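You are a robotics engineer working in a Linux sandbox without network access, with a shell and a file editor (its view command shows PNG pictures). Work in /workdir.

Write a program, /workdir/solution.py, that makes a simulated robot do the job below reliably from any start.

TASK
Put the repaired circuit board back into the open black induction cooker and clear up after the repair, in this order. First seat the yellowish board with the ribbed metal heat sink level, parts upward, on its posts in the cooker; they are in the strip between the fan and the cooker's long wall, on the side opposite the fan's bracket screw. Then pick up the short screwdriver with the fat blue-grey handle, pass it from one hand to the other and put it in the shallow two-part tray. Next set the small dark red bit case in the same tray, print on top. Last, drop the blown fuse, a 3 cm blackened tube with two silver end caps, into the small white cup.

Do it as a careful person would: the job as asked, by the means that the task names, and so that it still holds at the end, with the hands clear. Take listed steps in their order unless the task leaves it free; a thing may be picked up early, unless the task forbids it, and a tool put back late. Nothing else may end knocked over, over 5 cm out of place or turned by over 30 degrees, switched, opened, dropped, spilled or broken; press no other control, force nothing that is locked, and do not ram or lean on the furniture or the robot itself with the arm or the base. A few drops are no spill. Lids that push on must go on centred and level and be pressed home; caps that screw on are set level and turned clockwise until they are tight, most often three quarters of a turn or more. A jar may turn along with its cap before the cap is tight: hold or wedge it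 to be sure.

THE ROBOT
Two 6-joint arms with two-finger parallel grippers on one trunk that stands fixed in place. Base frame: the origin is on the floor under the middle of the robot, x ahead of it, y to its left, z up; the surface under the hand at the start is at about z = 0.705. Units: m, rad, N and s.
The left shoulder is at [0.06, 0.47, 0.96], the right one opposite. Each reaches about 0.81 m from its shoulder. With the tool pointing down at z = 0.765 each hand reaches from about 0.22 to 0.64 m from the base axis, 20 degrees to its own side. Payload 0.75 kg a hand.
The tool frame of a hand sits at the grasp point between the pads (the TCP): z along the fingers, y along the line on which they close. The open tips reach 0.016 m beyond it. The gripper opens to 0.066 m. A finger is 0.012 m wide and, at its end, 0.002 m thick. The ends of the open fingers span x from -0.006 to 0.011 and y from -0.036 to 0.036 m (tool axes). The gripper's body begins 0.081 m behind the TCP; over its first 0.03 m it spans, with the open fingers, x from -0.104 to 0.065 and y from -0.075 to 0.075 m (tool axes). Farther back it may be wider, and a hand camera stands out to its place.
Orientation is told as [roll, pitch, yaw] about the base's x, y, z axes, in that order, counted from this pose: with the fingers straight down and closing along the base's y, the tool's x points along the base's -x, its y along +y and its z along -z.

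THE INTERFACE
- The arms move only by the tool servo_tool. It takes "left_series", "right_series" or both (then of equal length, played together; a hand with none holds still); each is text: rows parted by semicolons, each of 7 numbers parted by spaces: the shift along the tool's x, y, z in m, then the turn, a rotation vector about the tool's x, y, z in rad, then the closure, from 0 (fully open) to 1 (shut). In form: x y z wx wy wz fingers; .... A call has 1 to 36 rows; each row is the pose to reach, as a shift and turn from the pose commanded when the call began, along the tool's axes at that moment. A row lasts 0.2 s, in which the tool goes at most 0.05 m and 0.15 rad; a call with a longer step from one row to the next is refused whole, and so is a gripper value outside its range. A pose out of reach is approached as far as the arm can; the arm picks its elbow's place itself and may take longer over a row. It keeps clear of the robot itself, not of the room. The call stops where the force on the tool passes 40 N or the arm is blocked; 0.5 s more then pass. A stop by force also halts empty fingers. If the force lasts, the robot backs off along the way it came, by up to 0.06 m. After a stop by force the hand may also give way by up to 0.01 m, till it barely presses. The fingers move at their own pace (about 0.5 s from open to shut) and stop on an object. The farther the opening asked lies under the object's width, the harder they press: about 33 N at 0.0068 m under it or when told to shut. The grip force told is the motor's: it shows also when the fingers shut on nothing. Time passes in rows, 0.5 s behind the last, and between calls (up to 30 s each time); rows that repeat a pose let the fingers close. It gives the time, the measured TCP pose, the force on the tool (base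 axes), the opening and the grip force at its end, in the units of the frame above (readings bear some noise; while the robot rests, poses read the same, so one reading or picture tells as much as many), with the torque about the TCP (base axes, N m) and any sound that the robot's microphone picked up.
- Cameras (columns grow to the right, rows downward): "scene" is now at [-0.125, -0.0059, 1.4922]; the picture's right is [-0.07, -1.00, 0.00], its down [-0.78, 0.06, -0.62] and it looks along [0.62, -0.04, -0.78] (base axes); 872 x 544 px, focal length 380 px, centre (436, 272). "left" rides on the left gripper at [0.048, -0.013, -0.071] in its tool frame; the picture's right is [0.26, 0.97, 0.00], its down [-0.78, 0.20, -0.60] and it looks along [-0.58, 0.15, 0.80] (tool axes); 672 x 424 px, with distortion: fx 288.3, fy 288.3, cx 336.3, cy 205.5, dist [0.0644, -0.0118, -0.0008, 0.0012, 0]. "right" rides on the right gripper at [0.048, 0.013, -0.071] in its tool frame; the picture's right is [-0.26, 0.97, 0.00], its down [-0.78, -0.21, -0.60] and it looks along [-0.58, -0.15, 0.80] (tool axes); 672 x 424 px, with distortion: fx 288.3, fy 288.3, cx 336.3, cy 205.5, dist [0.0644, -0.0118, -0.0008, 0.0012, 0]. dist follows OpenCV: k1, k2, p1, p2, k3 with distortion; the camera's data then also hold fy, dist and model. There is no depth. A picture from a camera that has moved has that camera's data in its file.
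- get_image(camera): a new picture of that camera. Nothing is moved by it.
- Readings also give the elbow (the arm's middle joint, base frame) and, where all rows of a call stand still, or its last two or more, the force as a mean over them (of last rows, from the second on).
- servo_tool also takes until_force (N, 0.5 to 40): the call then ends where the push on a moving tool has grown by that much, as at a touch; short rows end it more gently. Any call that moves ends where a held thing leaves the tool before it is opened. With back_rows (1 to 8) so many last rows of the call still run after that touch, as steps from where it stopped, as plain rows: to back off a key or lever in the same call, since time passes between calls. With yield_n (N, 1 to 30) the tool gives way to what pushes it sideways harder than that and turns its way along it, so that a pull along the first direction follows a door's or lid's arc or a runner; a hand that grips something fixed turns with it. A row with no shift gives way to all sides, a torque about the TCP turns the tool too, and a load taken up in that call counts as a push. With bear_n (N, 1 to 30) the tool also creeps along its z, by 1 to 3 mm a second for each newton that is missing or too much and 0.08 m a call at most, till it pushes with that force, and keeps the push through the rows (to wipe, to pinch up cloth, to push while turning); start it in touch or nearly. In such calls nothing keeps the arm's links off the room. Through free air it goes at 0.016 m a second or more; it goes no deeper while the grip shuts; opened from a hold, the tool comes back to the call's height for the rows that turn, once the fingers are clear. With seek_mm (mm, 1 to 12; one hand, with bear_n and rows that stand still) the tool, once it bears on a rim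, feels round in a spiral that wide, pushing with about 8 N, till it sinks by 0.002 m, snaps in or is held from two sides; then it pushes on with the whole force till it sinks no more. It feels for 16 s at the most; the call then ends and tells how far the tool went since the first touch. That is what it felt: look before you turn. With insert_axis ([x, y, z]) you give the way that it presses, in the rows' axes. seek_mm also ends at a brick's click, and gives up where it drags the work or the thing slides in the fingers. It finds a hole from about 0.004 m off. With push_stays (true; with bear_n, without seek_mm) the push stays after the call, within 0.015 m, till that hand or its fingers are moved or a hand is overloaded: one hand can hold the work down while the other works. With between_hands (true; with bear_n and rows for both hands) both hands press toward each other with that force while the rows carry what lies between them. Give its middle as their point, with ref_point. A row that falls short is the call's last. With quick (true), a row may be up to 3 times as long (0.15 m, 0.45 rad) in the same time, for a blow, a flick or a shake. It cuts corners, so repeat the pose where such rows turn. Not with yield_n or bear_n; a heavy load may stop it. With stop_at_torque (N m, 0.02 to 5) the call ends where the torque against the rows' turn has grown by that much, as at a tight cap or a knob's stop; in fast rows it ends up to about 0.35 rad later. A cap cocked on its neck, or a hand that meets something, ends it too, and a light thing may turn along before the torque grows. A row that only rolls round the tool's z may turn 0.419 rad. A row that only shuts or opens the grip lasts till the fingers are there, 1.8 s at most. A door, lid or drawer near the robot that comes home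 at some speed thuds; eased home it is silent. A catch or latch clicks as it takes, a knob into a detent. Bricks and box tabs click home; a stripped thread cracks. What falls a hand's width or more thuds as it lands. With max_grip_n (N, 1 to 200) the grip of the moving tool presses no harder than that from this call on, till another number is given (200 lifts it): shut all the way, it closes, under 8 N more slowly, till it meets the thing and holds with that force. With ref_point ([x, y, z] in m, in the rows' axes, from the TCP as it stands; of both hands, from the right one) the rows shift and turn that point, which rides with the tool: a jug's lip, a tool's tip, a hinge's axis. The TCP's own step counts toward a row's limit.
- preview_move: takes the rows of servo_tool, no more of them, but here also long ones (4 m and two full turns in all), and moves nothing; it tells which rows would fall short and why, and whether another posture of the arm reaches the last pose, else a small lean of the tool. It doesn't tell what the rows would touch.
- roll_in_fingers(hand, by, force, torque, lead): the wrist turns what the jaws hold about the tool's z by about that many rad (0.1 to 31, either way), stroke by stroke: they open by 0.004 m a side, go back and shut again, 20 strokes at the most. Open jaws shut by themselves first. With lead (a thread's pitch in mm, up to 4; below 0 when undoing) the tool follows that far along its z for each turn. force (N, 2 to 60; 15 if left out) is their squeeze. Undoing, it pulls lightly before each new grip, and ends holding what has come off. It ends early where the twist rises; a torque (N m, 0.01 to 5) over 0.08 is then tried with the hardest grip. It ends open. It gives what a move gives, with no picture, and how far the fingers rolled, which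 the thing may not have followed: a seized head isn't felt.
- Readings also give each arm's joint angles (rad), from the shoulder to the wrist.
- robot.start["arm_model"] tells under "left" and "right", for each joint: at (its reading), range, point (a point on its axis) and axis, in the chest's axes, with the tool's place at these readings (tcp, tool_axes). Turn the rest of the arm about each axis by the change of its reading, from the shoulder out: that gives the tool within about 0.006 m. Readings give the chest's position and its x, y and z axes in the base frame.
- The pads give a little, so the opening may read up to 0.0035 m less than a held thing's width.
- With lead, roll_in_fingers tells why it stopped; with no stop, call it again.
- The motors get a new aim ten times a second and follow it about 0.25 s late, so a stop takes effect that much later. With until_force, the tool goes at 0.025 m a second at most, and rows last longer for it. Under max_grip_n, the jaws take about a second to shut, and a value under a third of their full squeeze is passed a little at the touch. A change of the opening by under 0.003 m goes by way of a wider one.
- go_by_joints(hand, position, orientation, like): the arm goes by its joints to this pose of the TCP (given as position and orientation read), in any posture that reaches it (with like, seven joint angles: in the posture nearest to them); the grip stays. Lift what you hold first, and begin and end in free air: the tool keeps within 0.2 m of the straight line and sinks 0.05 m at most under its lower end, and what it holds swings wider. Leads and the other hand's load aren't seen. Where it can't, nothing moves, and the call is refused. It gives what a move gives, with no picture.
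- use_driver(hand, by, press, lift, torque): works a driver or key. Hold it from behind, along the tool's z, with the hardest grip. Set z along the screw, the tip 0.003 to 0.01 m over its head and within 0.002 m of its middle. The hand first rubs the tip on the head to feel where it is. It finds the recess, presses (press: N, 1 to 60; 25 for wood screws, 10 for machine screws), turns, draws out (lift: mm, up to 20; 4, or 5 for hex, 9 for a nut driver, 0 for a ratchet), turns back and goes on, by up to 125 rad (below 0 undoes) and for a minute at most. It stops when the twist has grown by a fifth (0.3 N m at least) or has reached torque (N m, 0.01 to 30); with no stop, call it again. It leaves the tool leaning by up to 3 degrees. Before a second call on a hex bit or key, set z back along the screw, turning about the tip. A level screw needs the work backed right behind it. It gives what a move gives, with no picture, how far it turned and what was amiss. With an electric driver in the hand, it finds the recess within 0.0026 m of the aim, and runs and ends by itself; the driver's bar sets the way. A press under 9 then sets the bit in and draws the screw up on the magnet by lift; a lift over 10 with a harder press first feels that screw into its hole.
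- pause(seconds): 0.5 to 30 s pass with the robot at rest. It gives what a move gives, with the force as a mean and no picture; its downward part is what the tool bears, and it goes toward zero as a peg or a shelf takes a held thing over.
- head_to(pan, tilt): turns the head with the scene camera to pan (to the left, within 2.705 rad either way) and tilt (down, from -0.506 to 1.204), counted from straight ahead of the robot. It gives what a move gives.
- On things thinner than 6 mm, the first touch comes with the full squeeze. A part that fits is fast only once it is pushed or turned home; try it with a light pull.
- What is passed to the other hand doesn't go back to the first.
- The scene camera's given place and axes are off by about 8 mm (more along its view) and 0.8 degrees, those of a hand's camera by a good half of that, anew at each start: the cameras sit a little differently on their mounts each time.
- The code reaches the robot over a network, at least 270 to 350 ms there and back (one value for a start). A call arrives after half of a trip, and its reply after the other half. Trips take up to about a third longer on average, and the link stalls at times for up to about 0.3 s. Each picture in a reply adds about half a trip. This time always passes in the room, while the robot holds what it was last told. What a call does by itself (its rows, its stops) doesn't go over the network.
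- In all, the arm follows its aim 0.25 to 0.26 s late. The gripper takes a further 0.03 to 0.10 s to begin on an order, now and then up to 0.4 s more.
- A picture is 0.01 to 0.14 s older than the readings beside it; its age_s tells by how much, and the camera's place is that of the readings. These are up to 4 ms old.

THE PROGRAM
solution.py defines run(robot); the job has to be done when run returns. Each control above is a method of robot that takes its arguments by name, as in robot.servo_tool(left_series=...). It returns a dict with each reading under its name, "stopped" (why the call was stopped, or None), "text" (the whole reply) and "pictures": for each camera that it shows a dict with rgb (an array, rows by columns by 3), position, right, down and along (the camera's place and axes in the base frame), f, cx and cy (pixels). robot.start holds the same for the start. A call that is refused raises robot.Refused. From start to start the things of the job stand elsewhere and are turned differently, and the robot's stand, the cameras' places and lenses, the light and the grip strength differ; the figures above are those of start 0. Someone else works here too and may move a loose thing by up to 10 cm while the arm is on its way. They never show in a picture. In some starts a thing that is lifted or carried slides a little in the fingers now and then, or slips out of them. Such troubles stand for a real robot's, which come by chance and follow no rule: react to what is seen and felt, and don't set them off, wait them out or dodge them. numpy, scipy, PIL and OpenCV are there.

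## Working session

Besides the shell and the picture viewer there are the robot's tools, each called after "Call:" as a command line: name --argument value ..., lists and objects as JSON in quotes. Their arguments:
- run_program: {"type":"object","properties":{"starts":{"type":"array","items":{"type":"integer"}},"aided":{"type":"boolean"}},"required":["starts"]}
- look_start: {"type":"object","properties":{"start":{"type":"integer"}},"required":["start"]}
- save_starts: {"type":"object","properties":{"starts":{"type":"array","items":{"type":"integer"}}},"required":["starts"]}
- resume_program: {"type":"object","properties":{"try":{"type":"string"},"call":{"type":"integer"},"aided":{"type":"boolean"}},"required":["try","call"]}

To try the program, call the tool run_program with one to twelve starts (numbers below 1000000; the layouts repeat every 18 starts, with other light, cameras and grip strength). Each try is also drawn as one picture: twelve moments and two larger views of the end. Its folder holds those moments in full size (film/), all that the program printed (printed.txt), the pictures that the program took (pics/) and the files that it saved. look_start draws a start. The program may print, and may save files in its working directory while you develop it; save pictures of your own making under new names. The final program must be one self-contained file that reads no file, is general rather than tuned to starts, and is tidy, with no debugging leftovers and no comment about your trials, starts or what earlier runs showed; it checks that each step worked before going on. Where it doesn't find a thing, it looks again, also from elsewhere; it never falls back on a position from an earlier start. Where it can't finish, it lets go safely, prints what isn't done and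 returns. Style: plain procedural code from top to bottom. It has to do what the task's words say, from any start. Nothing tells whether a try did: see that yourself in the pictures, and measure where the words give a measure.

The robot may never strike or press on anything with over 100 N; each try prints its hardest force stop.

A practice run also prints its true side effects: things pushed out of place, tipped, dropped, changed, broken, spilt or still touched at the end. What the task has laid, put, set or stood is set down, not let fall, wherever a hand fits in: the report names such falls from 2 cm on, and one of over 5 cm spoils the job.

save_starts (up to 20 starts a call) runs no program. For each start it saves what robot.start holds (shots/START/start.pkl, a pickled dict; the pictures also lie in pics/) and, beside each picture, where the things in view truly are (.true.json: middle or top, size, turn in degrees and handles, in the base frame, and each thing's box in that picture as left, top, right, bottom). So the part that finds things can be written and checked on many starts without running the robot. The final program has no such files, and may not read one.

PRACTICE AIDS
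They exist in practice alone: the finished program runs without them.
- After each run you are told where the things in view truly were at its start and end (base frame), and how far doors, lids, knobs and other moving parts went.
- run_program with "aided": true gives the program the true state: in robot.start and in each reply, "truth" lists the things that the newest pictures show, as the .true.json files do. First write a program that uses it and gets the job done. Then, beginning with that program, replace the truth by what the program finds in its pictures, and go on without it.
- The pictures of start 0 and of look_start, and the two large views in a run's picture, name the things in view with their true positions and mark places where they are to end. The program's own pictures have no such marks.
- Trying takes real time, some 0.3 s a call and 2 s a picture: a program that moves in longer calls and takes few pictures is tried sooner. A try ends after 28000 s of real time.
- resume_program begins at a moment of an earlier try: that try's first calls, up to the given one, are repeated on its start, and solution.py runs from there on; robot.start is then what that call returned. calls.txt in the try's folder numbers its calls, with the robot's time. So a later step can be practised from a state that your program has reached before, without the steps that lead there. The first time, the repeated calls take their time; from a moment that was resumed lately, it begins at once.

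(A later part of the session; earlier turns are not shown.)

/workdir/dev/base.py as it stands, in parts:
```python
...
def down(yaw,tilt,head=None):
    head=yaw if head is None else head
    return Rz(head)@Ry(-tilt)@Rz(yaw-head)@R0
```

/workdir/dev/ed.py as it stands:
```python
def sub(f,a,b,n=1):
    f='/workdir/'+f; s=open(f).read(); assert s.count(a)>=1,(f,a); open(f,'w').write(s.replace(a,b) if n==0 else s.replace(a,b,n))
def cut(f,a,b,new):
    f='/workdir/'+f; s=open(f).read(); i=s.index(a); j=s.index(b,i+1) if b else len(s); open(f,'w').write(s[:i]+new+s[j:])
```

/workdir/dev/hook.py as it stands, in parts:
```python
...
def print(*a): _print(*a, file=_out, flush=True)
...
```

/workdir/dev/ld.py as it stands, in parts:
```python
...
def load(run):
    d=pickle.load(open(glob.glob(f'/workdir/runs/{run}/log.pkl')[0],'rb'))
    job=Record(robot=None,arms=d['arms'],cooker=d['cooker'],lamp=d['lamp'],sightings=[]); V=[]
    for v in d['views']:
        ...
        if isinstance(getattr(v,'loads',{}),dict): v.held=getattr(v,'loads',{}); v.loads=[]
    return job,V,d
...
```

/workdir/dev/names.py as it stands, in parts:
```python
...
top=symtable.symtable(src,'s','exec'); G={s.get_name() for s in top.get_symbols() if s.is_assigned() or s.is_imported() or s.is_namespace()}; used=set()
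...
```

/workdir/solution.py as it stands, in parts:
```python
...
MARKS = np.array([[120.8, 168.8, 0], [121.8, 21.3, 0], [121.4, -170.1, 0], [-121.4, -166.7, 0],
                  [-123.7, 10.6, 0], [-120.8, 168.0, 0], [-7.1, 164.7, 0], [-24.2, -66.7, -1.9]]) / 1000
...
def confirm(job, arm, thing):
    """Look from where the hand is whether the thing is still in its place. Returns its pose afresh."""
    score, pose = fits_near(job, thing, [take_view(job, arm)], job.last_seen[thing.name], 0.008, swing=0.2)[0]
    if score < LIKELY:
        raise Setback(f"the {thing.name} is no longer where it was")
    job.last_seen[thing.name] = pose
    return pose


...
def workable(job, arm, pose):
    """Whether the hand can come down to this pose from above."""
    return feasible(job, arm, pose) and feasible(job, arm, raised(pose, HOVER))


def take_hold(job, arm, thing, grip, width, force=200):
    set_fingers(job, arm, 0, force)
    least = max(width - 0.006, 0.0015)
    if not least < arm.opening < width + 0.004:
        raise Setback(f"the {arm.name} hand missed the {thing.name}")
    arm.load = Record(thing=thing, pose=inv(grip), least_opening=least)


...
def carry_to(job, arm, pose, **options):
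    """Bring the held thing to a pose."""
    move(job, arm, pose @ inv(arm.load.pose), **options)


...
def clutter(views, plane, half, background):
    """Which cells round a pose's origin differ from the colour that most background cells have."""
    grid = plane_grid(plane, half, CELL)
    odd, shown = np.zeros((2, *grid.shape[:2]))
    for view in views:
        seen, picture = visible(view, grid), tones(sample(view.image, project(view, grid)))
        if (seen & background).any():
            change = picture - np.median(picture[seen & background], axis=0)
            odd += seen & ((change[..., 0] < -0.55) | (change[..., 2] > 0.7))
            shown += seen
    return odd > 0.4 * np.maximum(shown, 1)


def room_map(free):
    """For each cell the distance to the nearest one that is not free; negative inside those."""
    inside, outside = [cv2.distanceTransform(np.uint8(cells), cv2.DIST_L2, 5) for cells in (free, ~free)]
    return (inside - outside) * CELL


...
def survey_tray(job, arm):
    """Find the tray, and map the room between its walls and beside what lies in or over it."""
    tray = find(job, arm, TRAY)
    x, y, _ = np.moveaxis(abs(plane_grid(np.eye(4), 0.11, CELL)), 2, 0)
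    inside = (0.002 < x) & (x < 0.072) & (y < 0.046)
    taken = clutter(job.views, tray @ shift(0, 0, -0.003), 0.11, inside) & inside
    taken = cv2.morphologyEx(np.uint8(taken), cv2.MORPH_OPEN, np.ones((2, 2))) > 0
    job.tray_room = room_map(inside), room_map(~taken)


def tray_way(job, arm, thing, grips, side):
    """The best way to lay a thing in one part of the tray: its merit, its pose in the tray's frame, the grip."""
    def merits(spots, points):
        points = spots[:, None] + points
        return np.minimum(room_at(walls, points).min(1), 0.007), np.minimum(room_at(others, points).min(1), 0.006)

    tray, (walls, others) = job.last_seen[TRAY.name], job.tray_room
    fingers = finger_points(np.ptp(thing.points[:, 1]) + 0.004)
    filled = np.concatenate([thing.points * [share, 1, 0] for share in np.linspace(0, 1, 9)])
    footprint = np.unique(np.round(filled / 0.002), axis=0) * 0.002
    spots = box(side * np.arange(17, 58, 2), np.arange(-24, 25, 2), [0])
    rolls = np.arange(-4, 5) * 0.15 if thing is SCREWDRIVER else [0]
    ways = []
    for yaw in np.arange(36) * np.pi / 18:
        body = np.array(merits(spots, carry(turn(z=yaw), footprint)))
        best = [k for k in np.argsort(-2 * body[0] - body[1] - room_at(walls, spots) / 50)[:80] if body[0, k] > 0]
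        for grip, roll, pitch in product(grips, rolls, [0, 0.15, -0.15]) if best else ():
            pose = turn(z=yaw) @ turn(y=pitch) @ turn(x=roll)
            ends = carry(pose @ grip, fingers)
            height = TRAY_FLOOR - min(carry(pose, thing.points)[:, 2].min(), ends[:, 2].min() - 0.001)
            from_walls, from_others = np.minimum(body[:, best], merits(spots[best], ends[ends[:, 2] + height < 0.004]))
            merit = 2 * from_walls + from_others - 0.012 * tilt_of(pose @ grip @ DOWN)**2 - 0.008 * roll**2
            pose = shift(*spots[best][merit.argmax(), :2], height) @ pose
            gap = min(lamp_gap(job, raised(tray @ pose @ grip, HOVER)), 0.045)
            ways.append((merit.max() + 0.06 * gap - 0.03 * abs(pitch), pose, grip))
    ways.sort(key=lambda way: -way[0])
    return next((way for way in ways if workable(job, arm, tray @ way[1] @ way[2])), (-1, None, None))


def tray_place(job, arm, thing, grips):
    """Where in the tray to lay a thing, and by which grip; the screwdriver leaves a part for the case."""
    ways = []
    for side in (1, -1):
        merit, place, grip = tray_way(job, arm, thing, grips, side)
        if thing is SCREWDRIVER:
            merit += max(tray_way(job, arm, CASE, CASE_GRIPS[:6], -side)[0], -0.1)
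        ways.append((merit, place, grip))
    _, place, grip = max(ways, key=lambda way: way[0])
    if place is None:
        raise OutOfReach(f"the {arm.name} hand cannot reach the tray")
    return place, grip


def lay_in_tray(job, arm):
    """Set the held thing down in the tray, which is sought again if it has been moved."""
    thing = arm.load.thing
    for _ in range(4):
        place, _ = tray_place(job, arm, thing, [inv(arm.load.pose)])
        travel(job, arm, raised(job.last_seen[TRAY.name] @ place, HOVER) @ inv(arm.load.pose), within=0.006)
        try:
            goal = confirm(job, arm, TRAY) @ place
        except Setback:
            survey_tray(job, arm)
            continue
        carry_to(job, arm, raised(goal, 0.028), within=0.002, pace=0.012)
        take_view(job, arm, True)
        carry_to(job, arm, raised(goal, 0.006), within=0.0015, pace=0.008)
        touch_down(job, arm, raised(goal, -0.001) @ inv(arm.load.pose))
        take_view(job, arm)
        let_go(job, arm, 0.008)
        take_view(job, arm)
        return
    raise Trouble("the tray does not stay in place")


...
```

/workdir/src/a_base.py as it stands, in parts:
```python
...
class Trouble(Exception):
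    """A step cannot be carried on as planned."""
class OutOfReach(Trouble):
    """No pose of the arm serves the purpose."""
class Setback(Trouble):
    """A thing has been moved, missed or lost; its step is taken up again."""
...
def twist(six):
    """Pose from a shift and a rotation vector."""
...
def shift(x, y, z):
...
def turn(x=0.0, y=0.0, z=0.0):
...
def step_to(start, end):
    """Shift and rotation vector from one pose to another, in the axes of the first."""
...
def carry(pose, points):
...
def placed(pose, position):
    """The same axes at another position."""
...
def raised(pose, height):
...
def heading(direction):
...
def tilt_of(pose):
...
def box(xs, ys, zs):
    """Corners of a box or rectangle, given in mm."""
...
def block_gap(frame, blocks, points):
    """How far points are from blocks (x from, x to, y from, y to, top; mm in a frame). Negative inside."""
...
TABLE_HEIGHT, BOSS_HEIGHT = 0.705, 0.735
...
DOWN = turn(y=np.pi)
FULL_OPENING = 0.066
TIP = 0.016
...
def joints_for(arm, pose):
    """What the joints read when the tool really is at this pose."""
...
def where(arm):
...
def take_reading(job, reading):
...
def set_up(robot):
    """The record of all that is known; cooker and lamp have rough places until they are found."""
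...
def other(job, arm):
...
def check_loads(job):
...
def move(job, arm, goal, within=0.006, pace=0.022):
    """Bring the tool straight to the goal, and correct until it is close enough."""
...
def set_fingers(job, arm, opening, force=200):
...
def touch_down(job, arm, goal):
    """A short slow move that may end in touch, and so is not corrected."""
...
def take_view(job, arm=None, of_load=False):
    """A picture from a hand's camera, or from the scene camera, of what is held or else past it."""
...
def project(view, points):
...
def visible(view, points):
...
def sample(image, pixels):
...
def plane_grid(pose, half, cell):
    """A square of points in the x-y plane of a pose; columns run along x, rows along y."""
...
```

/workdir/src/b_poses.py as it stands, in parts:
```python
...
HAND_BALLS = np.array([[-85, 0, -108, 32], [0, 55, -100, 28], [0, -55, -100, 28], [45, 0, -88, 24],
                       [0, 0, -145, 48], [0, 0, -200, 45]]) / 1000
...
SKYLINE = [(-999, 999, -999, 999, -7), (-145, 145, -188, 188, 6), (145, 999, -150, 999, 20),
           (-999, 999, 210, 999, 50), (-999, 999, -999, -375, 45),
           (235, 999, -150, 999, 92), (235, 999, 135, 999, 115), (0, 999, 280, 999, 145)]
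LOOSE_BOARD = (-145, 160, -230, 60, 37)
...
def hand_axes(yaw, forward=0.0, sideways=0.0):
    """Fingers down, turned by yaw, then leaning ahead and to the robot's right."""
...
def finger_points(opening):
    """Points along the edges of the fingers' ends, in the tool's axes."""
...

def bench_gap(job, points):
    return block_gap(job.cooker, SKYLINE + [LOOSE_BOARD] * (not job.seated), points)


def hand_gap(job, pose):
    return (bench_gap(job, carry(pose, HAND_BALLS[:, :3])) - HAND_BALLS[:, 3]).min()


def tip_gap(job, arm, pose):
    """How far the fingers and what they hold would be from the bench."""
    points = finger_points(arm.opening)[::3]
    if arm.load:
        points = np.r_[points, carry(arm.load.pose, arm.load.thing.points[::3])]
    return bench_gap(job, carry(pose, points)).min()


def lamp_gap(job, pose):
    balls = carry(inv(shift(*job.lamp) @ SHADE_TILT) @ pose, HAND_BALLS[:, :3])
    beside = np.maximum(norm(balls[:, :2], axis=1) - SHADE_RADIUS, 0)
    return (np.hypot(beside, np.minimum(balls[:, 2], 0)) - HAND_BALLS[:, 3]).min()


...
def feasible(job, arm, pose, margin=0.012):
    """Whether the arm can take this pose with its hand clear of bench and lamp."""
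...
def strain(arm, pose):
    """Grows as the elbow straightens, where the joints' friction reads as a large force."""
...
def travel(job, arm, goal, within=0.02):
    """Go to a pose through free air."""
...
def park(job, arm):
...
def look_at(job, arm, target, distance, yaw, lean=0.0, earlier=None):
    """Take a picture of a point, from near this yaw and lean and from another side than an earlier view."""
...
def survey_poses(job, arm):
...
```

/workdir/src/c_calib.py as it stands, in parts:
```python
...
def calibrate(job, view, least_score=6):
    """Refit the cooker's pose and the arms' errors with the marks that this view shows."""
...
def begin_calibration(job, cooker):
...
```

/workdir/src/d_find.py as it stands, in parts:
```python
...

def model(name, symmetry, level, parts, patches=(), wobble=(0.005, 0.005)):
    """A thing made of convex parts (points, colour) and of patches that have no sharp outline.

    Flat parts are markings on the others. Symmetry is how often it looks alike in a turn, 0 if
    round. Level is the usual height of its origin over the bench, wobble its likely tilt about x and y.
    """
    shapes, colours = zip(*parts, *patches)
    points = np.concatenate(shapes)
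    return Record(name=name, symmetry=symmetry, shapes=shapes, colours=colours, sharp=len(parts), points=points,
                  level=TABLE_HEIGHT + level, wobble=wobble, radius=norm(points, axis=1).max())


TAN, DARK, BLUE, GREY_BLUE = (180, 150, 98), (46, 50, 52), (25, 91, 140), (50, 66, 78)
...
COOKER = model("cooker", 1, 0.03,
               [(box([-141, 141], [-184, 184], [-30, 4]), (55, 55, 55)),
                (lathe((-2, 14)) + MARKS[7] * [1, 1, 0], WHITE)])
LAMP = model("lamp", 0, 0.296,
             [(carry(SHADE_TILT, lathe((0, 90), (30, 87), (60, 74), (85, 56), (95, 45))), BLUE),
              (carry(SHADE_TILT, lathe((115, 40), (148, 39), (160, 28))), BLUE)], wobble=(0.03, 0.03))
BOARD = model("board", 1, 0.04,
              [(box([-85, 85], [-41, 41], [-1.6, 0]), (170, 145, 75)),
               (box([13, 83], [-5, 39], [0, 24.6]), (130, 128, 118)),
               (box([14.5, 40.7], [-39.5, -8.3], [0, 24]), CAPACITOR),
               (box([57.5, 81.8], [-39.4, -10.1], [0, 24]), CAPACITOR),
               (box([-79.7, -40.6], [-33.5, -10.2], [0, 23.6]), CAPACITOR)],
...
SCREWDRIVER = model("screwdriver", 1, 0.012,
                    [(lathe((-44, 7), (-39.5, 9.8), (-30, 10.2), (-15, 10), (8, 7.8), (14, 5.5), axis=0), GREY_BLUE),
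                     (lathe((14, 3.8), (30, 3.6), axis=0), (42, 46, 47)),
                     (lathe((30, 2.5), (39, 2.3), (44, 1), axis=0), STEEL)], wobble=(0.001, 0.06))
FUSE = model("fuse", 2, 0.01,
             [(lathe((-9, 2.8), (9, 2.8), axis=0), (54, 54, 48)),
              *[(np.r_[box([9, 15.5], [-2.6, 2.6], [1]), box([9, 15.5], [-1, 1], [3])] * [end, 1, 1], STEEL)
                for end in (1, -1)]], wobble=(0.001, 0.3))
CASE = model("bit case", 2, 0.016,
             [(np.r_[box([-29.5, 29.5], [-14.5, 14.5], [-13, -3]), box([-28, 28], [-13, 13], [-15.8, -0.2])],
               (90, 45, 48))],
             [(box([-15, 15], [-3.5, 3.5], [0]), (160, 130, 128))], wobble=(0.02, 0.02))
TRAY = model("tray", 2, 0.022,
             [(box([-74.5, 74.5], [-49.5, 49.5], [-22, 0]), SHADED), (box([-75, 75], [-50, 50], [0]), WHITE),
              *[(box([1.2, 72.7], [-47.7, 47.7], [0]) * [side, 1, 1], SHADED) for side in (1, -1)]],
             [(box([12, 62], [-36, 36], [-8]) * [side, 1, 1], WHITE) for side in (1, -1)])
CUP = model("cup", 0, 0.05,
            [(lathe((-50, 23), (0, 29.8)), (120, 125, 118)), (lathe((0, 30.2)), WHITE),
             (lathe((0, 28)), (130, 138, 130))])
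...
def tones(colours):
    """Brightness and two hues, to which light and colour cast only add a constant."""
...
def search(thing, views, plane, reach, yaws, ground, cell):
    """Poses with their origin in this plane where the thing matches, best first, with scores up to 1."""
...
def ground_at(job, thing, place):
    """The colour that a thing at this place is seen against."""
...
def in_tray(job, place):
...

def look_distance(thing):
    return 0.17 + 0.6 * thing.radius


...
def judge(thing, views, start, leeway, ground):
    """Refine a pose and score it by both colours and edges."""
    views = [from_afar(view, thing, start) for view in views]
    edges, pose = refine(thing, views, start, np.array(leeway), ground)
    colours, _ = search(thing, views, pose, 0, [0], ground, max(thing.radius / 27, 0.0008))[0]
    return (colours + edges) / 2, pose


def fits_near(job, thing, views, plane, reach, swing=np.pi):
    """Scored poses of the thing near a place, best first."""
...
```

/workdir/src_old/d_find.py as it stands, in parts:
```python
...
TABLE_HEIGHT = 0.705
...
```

View /workdir/dev/v.png

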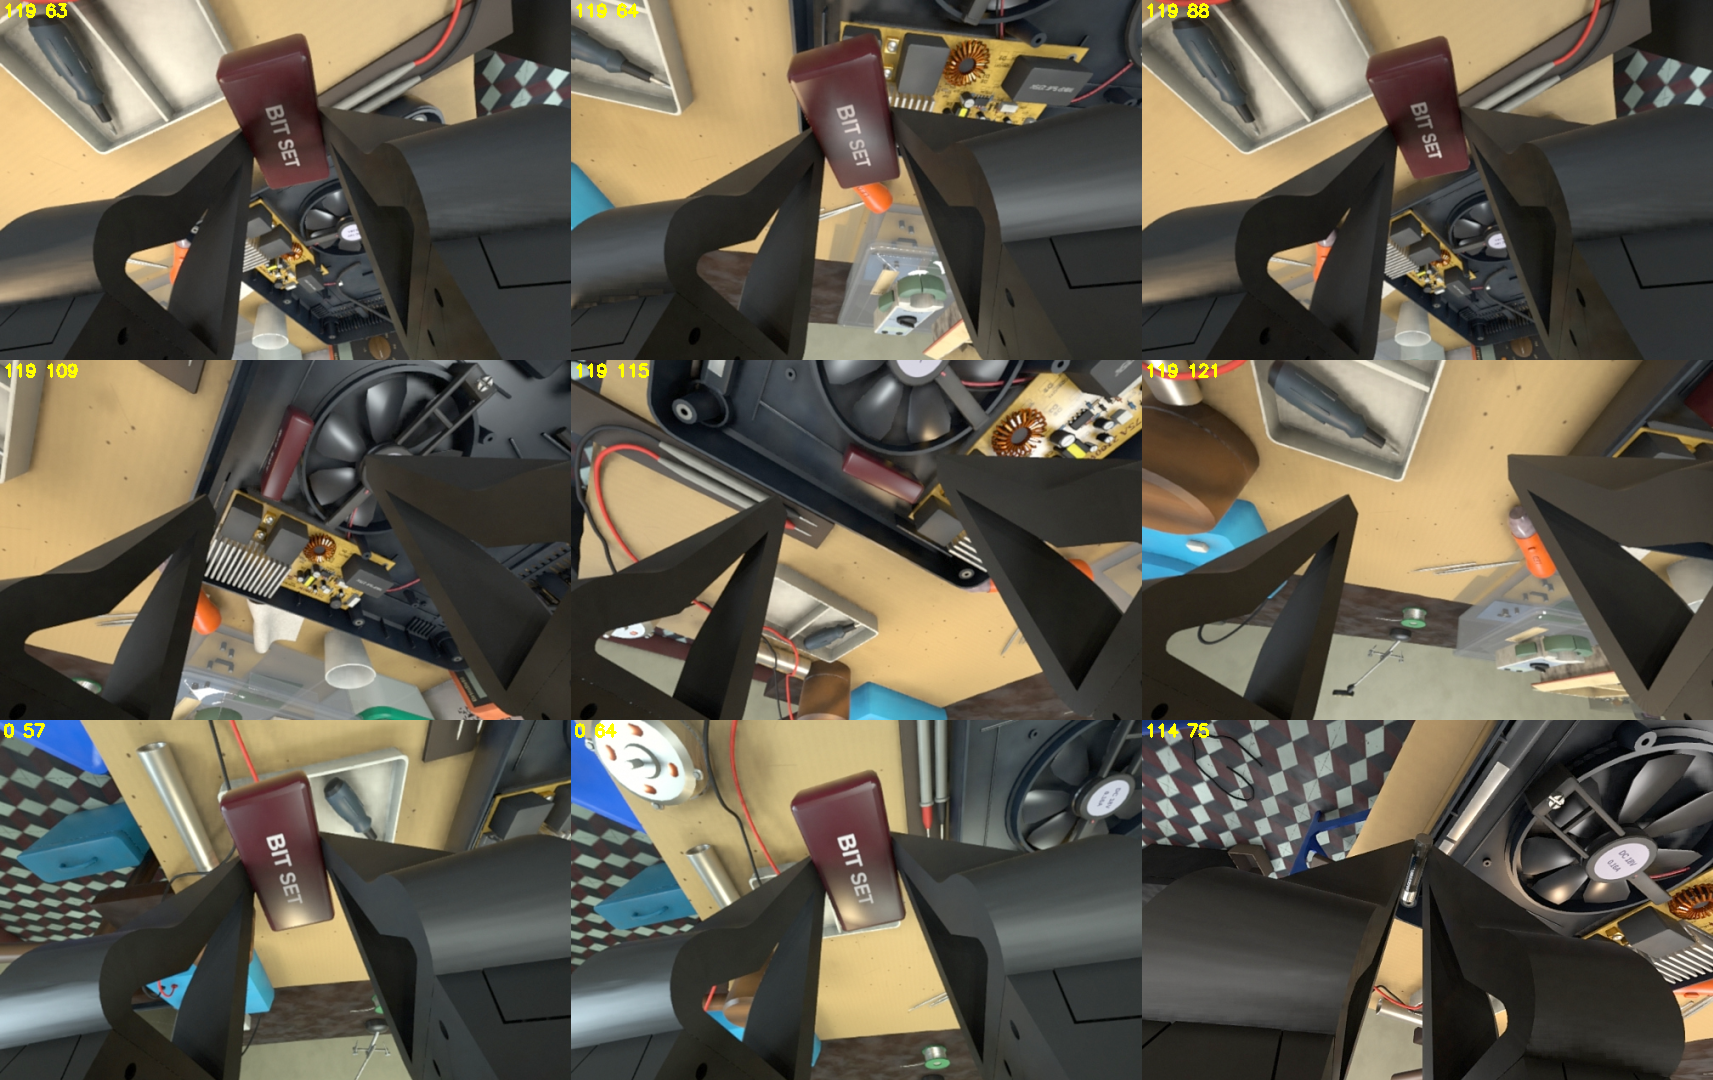

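```bash
cd /workdir; cat > src/e_look.py <<'E'


# ---------------------------------------------------------------- looking for things

LIKELY = 0.3


def find_cooker(job):
    """Draw the hands back from the bench, and find cooker and lamp with the scene camera."""
    for arm in job.arms.values():
        here = where(arm)
        if here[0, 3] > 0.28 and here[2, 3] > 0.93:
            move(job, arm, placed(here, np.array([0.27, here[1, 3], here[2, 3]])), within=0.03)
        park(job, arm)
    for pan, tilt in [(0.0, 0.95), (0.15, 0.85), (-0.15, 1.05)]:
        take_reading(job, job.robot.head_to(pan=pan, tilt=tilt))
        job.scene = take_view(job)
        score, cooker = fits_near(job, COOKER, [job.scene], shift(0.45, 0.05, BOSS_HEIGHT), 0.2, swing=0.7)[0]
        if score > LIKELY:
            job.lamp = fits_near(job, LAMP, [job.scene], shift(0.7, -0.1, LAMP.level), 0.25)[0][1][:3, 3]
            return shift(*cooker[:2, 3], BOSS_HEIGHT) @ turn(z=heading(cooker[:3, 0]))
    raise Trouble("the cooker was not found")


def get_bearings(job):
    """Find the cooker and calibrate both arms on it."""
    begin_calibration(job, find_cooker(job))
    for arm in job.arms.values():
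        views = []
        for pose in survey_poses(job, arm):
            travel(job, arm, pose)
            views.append(take_view(job, arm))
        park(job, arm)
        for least_score in (14, 6):
            marks = sum(calibrate(job, view, least_score) for view in views)
        if marks < 10:
            raise Setback(f"the {arm.name} arm could not be calibrated")
    return True


def crossing(sightings, level):
    """Where lines of sight (view, pose) meet, drawn weakly toward a height."""
    rows, targets = [[0, 0, 0.05]], [0.05 * level]
    for view, pose in sightings:
        ray = pose[:3, 3] - view.pose[:3, 3]
        across = np.eye(3) - np.outer(ray, ray) / (ray @ ray)
        rows += list(across)
        targets += list(across @ pose[:3, 3])
    return np.linalg.lstsq(rows, targets, rcond=None)[0]


def sight(job, arm, thing, place, yaws):
    """Look at a place from two sides. Returns the thing's pose if it is near there."""
    distance = look_distance(thing) + (0.07 if arm.load else 0)
    first = look_at(job, arm, place, distance, yaws[0])
    guesses = [pose for score, pose in fits_near(job, thing, [first], shift(*place), 0.12)[:3] if score > LIKELY]
    if not guesses:
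        return None
    second = look_at(job, arm, guesses[0][:3, 3], distance, yaws[1], earlier=first)
    job.views, fits = [first, second], []
    for guess in guesses:
        _, again = fits_near(job, thing, [second], guess, 0.03, swing=0.4)[0]
        centre = crossing([(first, guess), (second, again)], place[2])
        if abs(centre[2] - thing.level) < 0.004:
            centre[2] = thing.level
        if TABLE_HEIGHT - 0.003 < centre[2] < thing.level + 0.045:
            fits.append(fits_near(job, thing, job.views, placed(guess, centre), 0.006, swing=0.2)[0])
    score, pose = max(fits, key=lambda fit: fit[0], default=(0, None))
    return pose if score > thing.sure else None


def places_to_look(job, arm, thing):
    """Where the thing may be, likeliest first."""
    if thing.name in job.last_seen:
        last = job.last_seen[thing.name][:3, 3]
        yield from [last + [x, y, 0] for x, y in [(0, 0), (0.07, 0), (0, 0.08), (-0.08, 0), (0, -0.08)]]
    if thing in (TRAY, CASE, CUP):
        plane = shift(job.cooker[0, 3] + 0.06, job.cooker[1, 3] + 0.15 * arm.side, thing.level)
        yield from [pose[:3, 3] for _, pose in fits_near(job, thing, [job.scene], plane, 0.26)[:3]]
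    for x, y in [(0, 0.09), (0.08, 0.09), (-0.06, 0), (0.06, -0.08), (-0.04, 0.28), (0.12, 0.28), (0.2, 0.05)]:
        yield np.r_[carry(job.cooker, [x, y * arm.side, 0])[:2], thing.level]


def find(job, arm, thing):
    """Look for the thing until it is found, the second time from other sides."""
    park(job, other(job, arm))
    if not arm.load and arm.closure:
        set_fingers(job, arm, FULL_OPENING)
    for yaws in ([0.1, -1.3 * arm.side], [-0.8 * arm.side, 0.7 * arm.side]):
        for place in places_to_look(job, arm, thing):
            try:
                pose = sight(job, arm, thing, place, yaws)
            except OutOfReach:
                continue
            if pose is not None:
                job.last_seen[thing.name] = pose
                return pose
    raise Trouble(f"the {thing.name} was not found")


def confirm(job, arm, thing):
    """Look from where the hand is whether the thing is still in its place, and note that place afresh."""
    views, pose = [take_view(job, arm)], job.last_seen[thing.name]
    ground = ground_at(job, thing, pose[:3, 3])
    _, nearby = search(thing, views, pose, 0.005, [0], ground, fine_cell(thing))[0]
    fits = [judge(thing, views, start, [0.003, 0.003, 0.0001, 0.001, 0.001, 0.02], ground) for start in (pose, nearby)]
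    score, pose = max(fits, key=lambda fit: fit[0])
    if score > LIKELY:
        job.last_seen[thing.name] = pose
    return score > LIKELY
E
cat > src/f_hold.py <<'E'


# ---------------------------------------------------------------- taking hold and letting go

# What fingers must not land on, as blocks in the frames of cooker, tray and cup.
COOKER_WALLS = [(-143, -138, -186, 186, 4), (138, 143, -186, 186, 4), (-143, 143, -186, -181, 4),
                (-143, 143, 181, 186, 4), (45, 126, -157, 13, 5),
                *[(x - 7, x + 7, y - 7, y + 7, 0) for x, y, _ in MARKS[:7] * 1000]]
WALLS = {TRAY.name: [(-75, 75, -50, -48, 0), (-75, 75, 48, 50, 0), *[(x - 1, x + 1, -50, 50, 0) for x in (-74, 0, 74)]],
         CUP.name: [(-27, 27, -27, 27, 0)]}
# The fingers open by this much more than a thing's width.
SLACK = 0.011


def grip_at(along, depth, lean, yaw=0.0, roll=0.0):
    """A hand pose astride a thing's x axis, with the fingertips so far below that axis."""
    tips = shift(depth * np.tan(lean) * 0.6, 0, -depth)
    return twist([along, 0, 0, roll, 0, 0]) @ turn(z=yaw) @ tips @ DOWN @ turn(y=-lean) @ shift(0, 0, -TIP)


def grip_width(thing, grip):
    return 0.026 if thing is BOARD else np.ptp(thing.points @ grip[:3, 1])


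def over(pose):
    """Where the hand stops to look before it goes down to a pose."""
    return raised(pose @ shift(0.008, 0, -0.04), 0.008)


def workable(job, arm, pose):
    """Whether the hand can come down to this pose from above."""
    return all(feasible(job, arm, each) for each in (pose, raised(pose, 0.03), over(pose)))


def good_grips(job, arm, thing, grips):
    """Those of the grips that suit the arm best and keep the fingers off walls, the very best first."""
    fixtures = [(job.cooker, COOKER_WALLS)] + [(job.last_seen[n], WALLS[n]) for n in WALLS if n in job.last_seen]
    ways = []
    for grip in grips:
        hand = job.last_seen[thing.name] @ grip
        if workable(job, arm, hand):
            fingers = carry(hand, finger_points(grip_width(thing, grip) + SLACK))
            room = min(block_gap(frame, blocks, fingers).min() for frame, blocks in fixtures)
            ways.append((150 * max(0.003 - room, 0) + tilt_of(hand @ DOWN)**2 + strain(arm, hand)
                         + 0.02 * abs(joints_for(arm, hand)[5]), grip))
    if not ways:
        raise OutOfReach(f"the {arm.name} hand cannot reach the {thing.name}")
    ways.sort(key=lambda way: way[0])
    return [grip for cost, grip in ways if cost < ways[0][0] + 0.3]


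def take_hold(job, arm, thing, grip, resting):
    """Shut the fingers on a thing. Resting is a pose of the hand in which it could be set down."""
    set_fingers(job, arm, 0, force=18 if thing is FUSE else 200)
    width = grip_width(thing, grip)
    least = max(width - 0.007, 0.0018)
    if not least < arm.opening < width + 0.004:
        raise Setback(f"the {arm.name} hand missed the {thing.name}")
    unroll = turn(x=np.arctan(grip[2, 1] / grip[1, 1])) if thing is SCREWDRIVER else np.eye(4)
    arm.load = Record(thing=thing, pose=inv(grip) @ unroll, least_opening=least, resting=resting)


def pick(job, arm, thing, grip):
    """Take hold of a thing, by a grip given in its frame, after a last look from above it."""
    travel(job, arm, over(job.last_seen[thing.name] @ grip), within=0.005)
    if not confirm(job, arm, thing):
        raise Setback(f"the {thing.name} is no longer where it was")
    goal = job.last_seen[thing.name] @ grip
    set_fingers(job, arm, grip_width(thing, grip) + SLACK)
    move(job, arm, raised(goal, 0.03), within=0.003, pace=0.012)
    move(job, arm, raised(goal, 0.011), within=0.0013, pace=0.008)
    touch_down(job, arm, goal)
    shortfall = where(arm)[2, 3] - goal[2, 3]
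    if shortfall > 0.0015:
        touch_down(job, arm, raised(goal, -min(shortfall, 0.003)))
    miss = step_to(goal, where(arm))[:3] * [1, 0, 1]
    take_hold(job, arm, thing, grip @ shift(*miss), where(arm))


def carry_to(job, arm, pose, **options):
    """Bring the held thing to a pose."""
    move(job, arm, pose @ inv(arm.load.pose), **options)


def lift(job, arm, gap):
    """Go straight up until fingers and load are so far over the bench."""
    height = next((h for h in np.arange(0.005, 0.1, 0.005) if tip_gap(job, arm, raised(where(arm), h)) > gap), 0.1)
    move(job, arm, raised(where(arm), height), within=0.008, pace=0.01)


def let_go(job, arm):
    """Open the fingers a little and draw them back."""
    if arm.load:
        job.last_seen[arm.load.thing.name] = where(arm) @ arm.load.pose
    arm.load = None
    set_fingers(job, arm, arm.opening + 0.008)
    move(job, arm, where(arm) @ shift(0, 0, -0.03), pace=0.008)
    lift(job, arm, 0.03)


def set_down(job, arm, goal):
    """Lower the hand from over the goal until its load rests, and let go."""
    move(job, arm, raised(goal, 0.028), within=0.002, pace=0.012)
    move(job, arm, raised(goal, 0.006), within=0.0015, pace=0.008)
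    touch_down(job, arm, raised(goal, -0.0015))
    let_go(job, arm)


def put_back(job, arm):
    travel(job, arm, over(arm.load.resting), within=0.006)
    set_down(job, arm, raised(arm.load.resting, 0.003))


# ---------------------------------------------------------------- room in the tray

CELL = 0.001
TRAY_FLOOR = -0.019
CASE_GRIPS = [grip_at(0, 0.013 - 0.005 * lean, lean, yaw) for lean in np.arange(5) * 0.12 for yaw in (0, np.pi)]


def clutter(views, plane, half, background):
    """Which cells round a pose's origin differ from the colour that most background cells have."""
    grid = plane_grid(plane, half, CELL)
    odd, shown = np.zeros((2, *grid.shape[:2]))
    for view in views:
        seen, picture = visible(view, grid), tones(sample(view.image, project(view, grid)))
        if (seen & background).any():
            change = picture - np.median(picture[seen & background], axis=0)
            odd += seen & ((change[..., 0] < -0.55) | (change[..., 2] > 0.7))
            shown += seen
    return odd > 0.4 * np.maximum(shown, 1)


def room_map(free):
    """For each cell the distance to the nearest one that is not free; negative inside those."""
    inside, outside = [cv2.distanceTransform(np.uint8(cells), cv2.DIST_L2, 5) for cells in (free, ~free)]
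    return (inside - outside) * CELL


def room_at(room, points):
    cells = np.clip(np.round(points[..., :2] / CELL).astype(int) + len(room) // 2, 0, len(room) - 1)
    return room[cells[..., 1], cells[..., 0]]


def survey_tray(job, arm):
    """Find the tray, and map the room between its walls and beside what lies in or over it."""
    tray = find(job, arm, TRAY)
    x, y, _ = np.moveaxis(abs(plane_grid(np.eye(4), 0.11, CELL)), 2, 0)
    inside = (0.0015 < x) & (x < 0.0725) & (y < 0.0475)
    taken = clutter(job.views, tray @ shift(0, 0, -0.003), 0.11, inside) & inside
    taken = cv2.morphologyEx(np.uint8(taken), cv2.MORPH_OPEN, np.ones((2, 2))) > 0
    job.tray_room = room_map(inside), room_map(~taken)


def tray_way(job, arm, thing, grips, side):
    """The best way to lay a thing in one part of the tray: its merit, its pose in the tray's frame, the grip."""
    def merits(spots, points):
        points = spots[:, None] + points
        beside = np.minimum(room_at(others, points).min(1), 0.006)
        return np.minimum(room_at(walls, points).min(1), 0.007), beside - 0.006 * (beside < 0)

    tray, (walls, others) = job.last_seen[TRAY.name], job.tray_room
    fingers = finger_points(np.ptp(thing.points[:, 1]) + 0.004)
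    filled = np.concatenate([thing.points * [share, 1, 0] for share in np.linspace(0, 1, 9)])
    footprint = np.unique(np.round(filled / 0.002), axis=0) * 0.002
    spots = box(side * np.arange(17, 58, 2), np.arange(-24, 25, 2), [0])
    rolls = np.arange(-4, 5) * 0.15 if thing is SCREWDRIVER else [0]
    ways = []
    for yaw in np.arange(36) * np.pi / 18:
        body = np.array(merits(spots, carry(turn(z=yaw), footprint)))
        best = [k for k in np.argsort(-2 * body[0] - body[1] - room_at(walls, spots) / 50)[:80] if body[0, k] > 0]
        for grip, roll, pitch in product(grips, rolls, [0, 0.15, -0.15]) if best else ():
            pose = turn(z=yaw) @ turn(y=pitch) @ turn(x=roll)
            ends = carry(pose @ grip, fingers)
            height = TRAY_FLOOR - min(carry(pose, thing.points)[:, 2].min(), ends[:, 2].min() - 0.001)
            from_walls, from_others = np.minimum(body[:, best], merits(spots[best], ends[ends[:, 2] + height < 0.004]))
            merit = 2 * from_walls + from_others - 0.012 * tilt_of(pose @ grip @ DOWN)**2 - 0.008 * roll**2
            pose = shift(*spots[best][merit.argmax(), :2], height) @ pose
            gap = min(lamp_gap(job, raised(tray @ pose @ grip, 0.04)), 0.045)
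            ways.append((merit.max() + 0.06 * gap - 0.03 * abs(pitch), pose, grip))
    ways.sort(key=lambda way: -way[0])
    return next((way for way in ways if workable(job, arm, tray @ way[1] @ way[2])), (-1, None, None))


def tray_place(job, arm, thing, grips):
    """Where in the tray to lay a thing, and by which grip; the screwdriver leaves a part for the case."""
    ways = []
    for side in (1, -1):
        merit, place, grip = tray_way(job, arm, thing, grips, side)
        if thing is SCREWDRIVER:
            merit += max(tray_way(job, arm, CASE, CASE_GRIPS[:6], -side)[0], -0.1)
        ways.append((merit, place, grip))
    _, place, grip = max(ways, key=lambda way: way[0])
    if place is None:
        raise OutOfReach(f"the {arm.name} hand cannot reach the tray")
    return place, grip


def lay_in_tray(job, arm):
    """Set the held thing down in the tray, which is sought again if it has been moved."""
    place, grip = tray_place(job, arm, arm.load.thing, [inv(arm.load.pose)])
    travel(job, arm, over(job.last_seen[TRAY.name] @ place @ grip), within=0.006)
    if confirm(job, arm, TRAY):
        set_down(job, arm, job.last_seen[TRAY.name] @ place @ grip)
    else:
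        survey_tray(job, arm)


def rests_in_tray(job, thing):
    """Whether the thing, as last seen, lies flat on the tray's floor."""
    pose = job.last_seen[thing.name]
    if not in_tray(job, pose[:3, 3]):
        return False
    x, y, z = carry(inv(job.last_seen[TRAY.name]) @ pose, thing.points).T
    return abs(x).max() < 0.077 and abs(y).max() < 0.052 and (z.max() + z.min()) / 2 < -0.0035
E
cat > src/g_steps.py <<'E'


# ---------------------------------------------------------------- the steps
# A step returns True once it sees its thing in place. Otherwise it has one go at it, from where things stand.

# The board on its posts, in the cooker's frame, with the heat sink toward the fan's end.
SEAT = shift(0.0855, -0.072, -0.0184) @ turn(z=-np.pi / 2)


def board_grip(job, pose, seat):
    """An arm and a grip on the middle capacitor that serve both where the board is and on its posts."""
    ways = []
    for lean, arm in product(np.arange(0.1, 0.8, 0.05), job.arms.values()):
        grip = shift(0.0276, -0.017, 0.012) @ grip_at(0, 0, lean, np.pi / 2)
        if workable(job, arm, pose @ grip) and workable(job, arm, seat @ grip):
            ways.append((lean + strain(arm, pose @ grip) + strain(arm, seat @ grip), arm, grip))
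    if not ways:
        raise OutOfReach("the board is out of reach")
    return min(ways, key=lambda way: way[0])[1:]


def feel_board(job, arm):
    """Measure how the board lies in the hand, where it may have slid down or tipped."""
    take_reading(job, job.robot.pause(seconds=0.5))
    check_loads(job)
    views, hand, fits = [take_view(job, arm, of_load=True)], where(arm), []
    for sink, tip in product([0, 0.005], [0, -0.14, 0.14]):
        start = raised(hand @ turn(y=tip), -sink) @ arm.load.pose
        score, pose = judge(BOARD, views, start, [0.001, 0.003, 0.003, 0.07, 0.015, 0.015], DARK)
        fits.append((score - 4 * sink - 0.1 * abs(tip), pose))
    score, pose = max(fits, key=lambda fit: fit[0])
    if score > LIKELY:
        arm.load.pose = inv(hand) @ pose


def seat_board(job):
    arm = job.board_arm
    if not arm.load:
        pose = find(job, arm, BOARD)
        if not sum(calibrate(job, view) for view in job.views):
            get_bearings(job)
            pose = find(job, arm, BOARD)
        job.seated = (abs(step_to(job.cooker @ SEAT, pose)) < [0.005, 0.005, 0.003, 0.04, 0.025, 0.05]).all()
        if job.seated:
            return True
        arm, grip = board_grip(job, pose, job.cooker @ SEAT)
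        job.board_arm = arm
        park(job, other(job, arm))
        pick(job, arm, BOARD, grip)
    seat, pose = job.cooker @ SEAT, where(arm) @ arm.load.pose
    carry_to(job, arm, raised(pose, max(seat[2, 3] + 0.05 - pose[2, 3], 0.01)), pace=0.01)
    for height, within in [(0.05, 0.003), (0.036, 0.0015), (0.02, 0.0012), (0.006, 0.0012)]:
        carry_to(job, arm, raised(seat, height), within=within, pace=0.008)
        feel_board(job, arm)
    touch_down(job, arm, raised(seat, -0.002) @ inv(arm.load.pose))
    let_go(job, arm)
    return False


def screwdriver_grips(along, yaws):
    return [grip_at(along, 0.0075 - 0.008 * abs(roll), lean, yaw, roll)
            for lean, yaw, roll in product([0, 0.15, 0.3, 0.45], yaws, np.arange(-3, 4) * 0.15)]


def pick_screwdriver(job, arm, grips):
    """At the cooker's end wall a cable may lie over its butt, so there it is first drawn forward."""
    pick(job, arm, SCREWDRIVER, good_grips(job, arm, SCREWDRIVER, grips)[0])
    butt = where(arm) @ arm.load.pose @ shift(-0.044, 0, 0)
    if 0.155 < carry(inv(job.cooker), butt[:3, 3])[1] < 0.19:
        for ahead in (0.004, 0.024):
            carry_to(job, arm, butt @ turn(y=-0.2) @ shift(0.044 + ahead, 0, 0), pace=0.006)
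    lift(job, arm, 0.025)


def handover_pose(job, grip):
    """Where the screwdriver is passed on: the left hand's pose, and the right one's for this grip."""
    left, right = job.arms["left"], job.arms["right"]
    for z, yaw, x in product([0.81, 0.825, 0.85], [0.15, 0.35, -0.05, 0.55], [0.37, 0.33, 0.41]):
        pose = shift(x, 0.02, z) @ turn(z=yaw)
        giver, taker = pose @ turn(x=-1.15) @ inv(left.load.pose), pose @ turn(x=1.15) @ grip
        if all(feasible(job, arm, hand @ shift(0, 0, -back), margin=0.03)
               for arm, hand in ((left, giver), (right, taker)) for back in (0, 0.08)):
            return giver, taker
    raise OutOfReach("the hands cannot meet")


def hand_over(job, place, grip):
    """Pass the screwdriver to the right hand, which takes it by this grip to lay it at this place in the tray."""
    left, right = job.arms["left"], job.arms["right"]
    giver, taker = handover_pose(job, grip)
    set_fingers(job, right, 0.045)
    travel(job, right, taker @ shift(0, 0, -0.09))
    travel(job, left, giver, within=0.004)
    taker = where(left) @ left.load.pose @ turn(x=2.3) @ grip
    try:
        move(job, right, taker @ shift(0, 0, -0.04), within=0.004, pace=0.012)
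        move(job, right, taker, within=0.0015, pace=0.01)
        take_hold(job, right, SCREWDRIVER, grip, job.last_seen[TRAY.name] @ place @ grip)
    except Setback:
        set_fingers(job, right, 0.045)
        move(job, right, taker @ shift(0, 0, -0.09), within=0.02)
        if left.load:
            put_back(job, left)
        raise
    job.passed, left.load = True, None
    set_fingers(job, left, 0.036)
    move(job, left, where(left) @ shift(0, 0, -0.09), within=0.02, pace=0.015)


def stow_screwdriver(job):
    left, right = job.arms["left"], job.arms["right"]
    if not job.passed:
        if not left.load:
            survey_tray(job, right)
            job.plan = tray_place(job, right, SCREWDRIVER, [grip_at(-0.023, 0.009, 0.15 * k) for k in range(4)])
            find(job, left, SCREWDRIVER)
            pick_screwdriver(job, left, screwdriver_grips(0.006, [0]))
        hand_over(job, *job.plan)
    elif not right.load:
        find(job, right, SCREWDRIVER)
        if rests_in_tray(job, SCREWDRIVER):
            return True
        survey_tray(job, right)
        pick_screwdriver(job, right, screwdriver_grips(-0.018, [0, np.pi]))
    lay_in_tray(job, right)
    return False


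def shows_print(job):
    """Whether the last views of the case show pale letters along the middle of its top."""
    points = carry(job.last_seen[CASE.name], box(np.arange(-15, 15, 0.5), np.arange(-4, 4, 0.5), [0]))
    for view in job.views:
        greens = sample(np.log(view.image[..., 1] + 18), project(view, points)[None])[0][visible(view, points)]
        if len(greens) > 300 and np.percentile(greens, 90) - np.percentile(greens, 25) > 0.25:
            return True
    return False


def stow_case(job):
    arm = job.arms["right"]
    if not arm.load:
        find(job, arm, CASE)
        if rests_in_tray(job, CASE):
            if not shows_print(job):
                raise Trouble("the case lies in the tray, but its print does not show")
            return True
        survey_tray(job, arm)
        _, grip = tray_place(job, arm, CASE, good_grips(job, arm, CASE, CASE_GRIPS))
        pick(job, arm, CASE, grip)
        lift(job, arm, 0.014)
    lay_in_tray(job, arm)
    return False


def cup_pose(job, arm):
    """A hand pose that holds the fuse in the middle of the cup, just under its rim."""
    middle, ways = job.last_seen[CUP.name][:3, 3] - [0, 0, 0.003], []
    for yaw, forward, sideways in product(np.arange(-6, 3) * 0.3, np.arange(9) * 0.1, [0, 0.15, 0.3]):
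        axes = hand_axes(yaw * arm.side, forward, sideways * arm.side)
        pose = placed(axes, middle - carry(axes, arm.load.pose[:3, 3]))
        if workable(job, arm, pose):
            ways.append((forward**2 + 2 * sideways**2 + strain(arm, raised(pose, 0.03)) + 0.03 * abs(yaw + 1)
                         + 20 * max(0.035 - hand_gap(job, pose), 0), pose))
    if not ways:
        raise OutOfReach("the cup is out of reach")
    return min(ways, key=lambda way: way[0])[1]


def dark_on_floor(view, cup):
    """How many square mm of the cup's floor a view shows to be much darker than the rest."""
    floor = plane_grid(shift(*cup) @ shift(0, 0, -0.044), 0.018, CELL)
    at_rim = floor + (view.pose[:3, 3] - floor) * 0.044 / (view.pose[2, 3] - floor[..., 2:])
    seen = (norm((floor - cup)[..., :2], axis=2) < 0.018) & (norm(at_rim - cup, axis=2) < 0.026)
    shades = tones(sample(view.image, project(view, floor)))[..., 0][seen & visible(view, floor)]
    return (shades < np.percentile(shades, 60) - 0.33).sum() if len(shades) > 150 else 0


def fuse_in_cup(job, arm):
    """Look for the fuse on the cup's floor in the last views, and if need be from straight above."""
    cup = job.last_seen[CUP.name][:3, 3]
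    return (any(dark_on_floor(view, cup) > 25 for view in job.views)
            or dark_on_floor(look_at(job, arm, cup - [0, 0, 0.02], 0.2, -2.6 * arm.side, lean=0.4), cup) > 25)


def bin_fuse(job):
    arm = job.arms["left"]
    if not arm.load:
        find(job, arm, CUP)
        if FUSE.name in job.last_seen and fuse_in_cup(job, arm):
            return True
        slope = find(job, arm, FUSE)[2, 0]
        along = 0.006 * np.sign(slope) if abs(slope) > 0.12 else 0
        grips = [grip_at(along, 0.004, lean, yaw, roll)
                 for lean, yaw, roll in product(np.arange(-2, 4) * 0.15, [0, np.pi], [0, -0.25, 0.25])]
        pick(job, arm, FUSE, good_grips(job, arm, FUSE, grips)[0])
        lift(job, arm, 0.018)
    travel(job, arm, over(cup_pose(job, arm)), within=0.006)
    if confirm(job, arm, CUP):
        goal = cup_pose(job, arm)
        move(job, arm, raised(goal, 0.022), within=0.004, pace=0.012)
        move(job, arm, goal, within=0.004, pace=0.008)
        let_go(job, arm)
    else:
        find(job, arm, CUP)
    return False
E
cat > src/h_run.py <<'E'


# ---------------------------------------------------------------- the job

STEPS = [(seat_board, "seating the board"), (stow_screwdriver, "passing the screwdriver into the tray"),
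         (stow_case, "setting the bit case in the tray"), (bin_fuse, "dropping the fuse into the cup")]


def draw_back(job):
    """Take empty hands away from whatever they were at."""
    for arm in job.arms.values():
        if not arm.load and tip_gap(job, arm, where(arm)) < 0.015:
            let_go(job, arm)


def clear_hands(job):
    """Set down what the hands still hold, and take them away from the bench."""
    draw_back(job)
    for arm in job.arms.values():
        if arm.load:
            put_back(job, arm)
        park(job, arm)
    return True


def see_through(job, step, name):
    """Repeat a step until it finds its work done. Returns whether it did."""
    reason = "it did not come right in eight goes"
    for _ in range(8):
        try:
            draw_back(job)
            if step(job):
                return True
        except Setback as setback:
            print(f"Another go at {name}: {setback}.")
        except (Trouble, job.robot.Refused) as trouble:
            reason = trouble
            break
    print(f"Not done: {name}, because {reason}.")
    return False


def run(robot):
    job = set_up(robot)
    job.board_arm = job.arms["right"]
    if see_through(job, get_bearings, "getting the bearings"):
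        for step, name in STEPS:
            if not see_through(job, step, name):
                see_through(job, clear_hands, "letting go")
    else:
        print("Not done:", ", ".join(name for _, name in STEPS) + ".")
    see_through(job, clear_hands, "clearing the hands")
E
cat > /tmp/e.py <<'E'
exec(open('/workdir/dev/ed.py').read())
D='src/d_find.py'; B='src/b_poses.py'
sub(D,'def model(name, symmetry, level, parts, patches=(), wobble=(0.005, 0.005)):','def model(name, symmetry, level, parts, patches=(), wobble=(0.005, 0.005), sure=0.4):')
sub(D,'''wobble its likely tilt about x and y.
''','''wobble its likely tilt about x and y,
    sure the score from which on it counts as found.
''')
sub(D,'wobble=wobble, radius','wobble=wobble, sure=sure, radius')
sub(D,'wobble=(0.001, 0.3))','wobble=(0.001, 0.3), sure=0.48)')
sub(D,'max(thing.radius / 27, 0.0008)','fine_cell(thing)')
sub(D,'def look_distance','''def fine_cell(thing):
    return max(thing.radius / 27, 0.0008)


def look_distance''')
sub(B,'''(-999, 999, 210, 999, 50), (-999, 999, -999, -375, 45),
''','''(-999, 999, 210, 999, 50), (-999, 999, -999, -375, 14), (120, 999, -999, -390, 45),
''')
cut(B,'def bench_gap','def lamp_gap','''def hand_gap(job, pose):
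    return (block_gap(job.cooker, SKYLINE, carry(pose, HAND_BALLS[:, :3])) - HAND_BALLS[:, 3]).min()


def tip_gap(job, arm, pose):
    """How far the fingers and what they hold would be from the bench."""
    points = finger_points(arm.opening)[::3]
    if arm.load:
        points = np.r_[points, carry(arm.load.pose, arm.load.thing.points[::3])]
    return block_gap(job.cooker, SKYLINE + [LOOSE_BOARD] * (not job.seated), carry(pose, points)).min()


''')
E
python /tmp/e.py; python dev/names.py
```

```text
unused: ['_']
long lines: [743]
```

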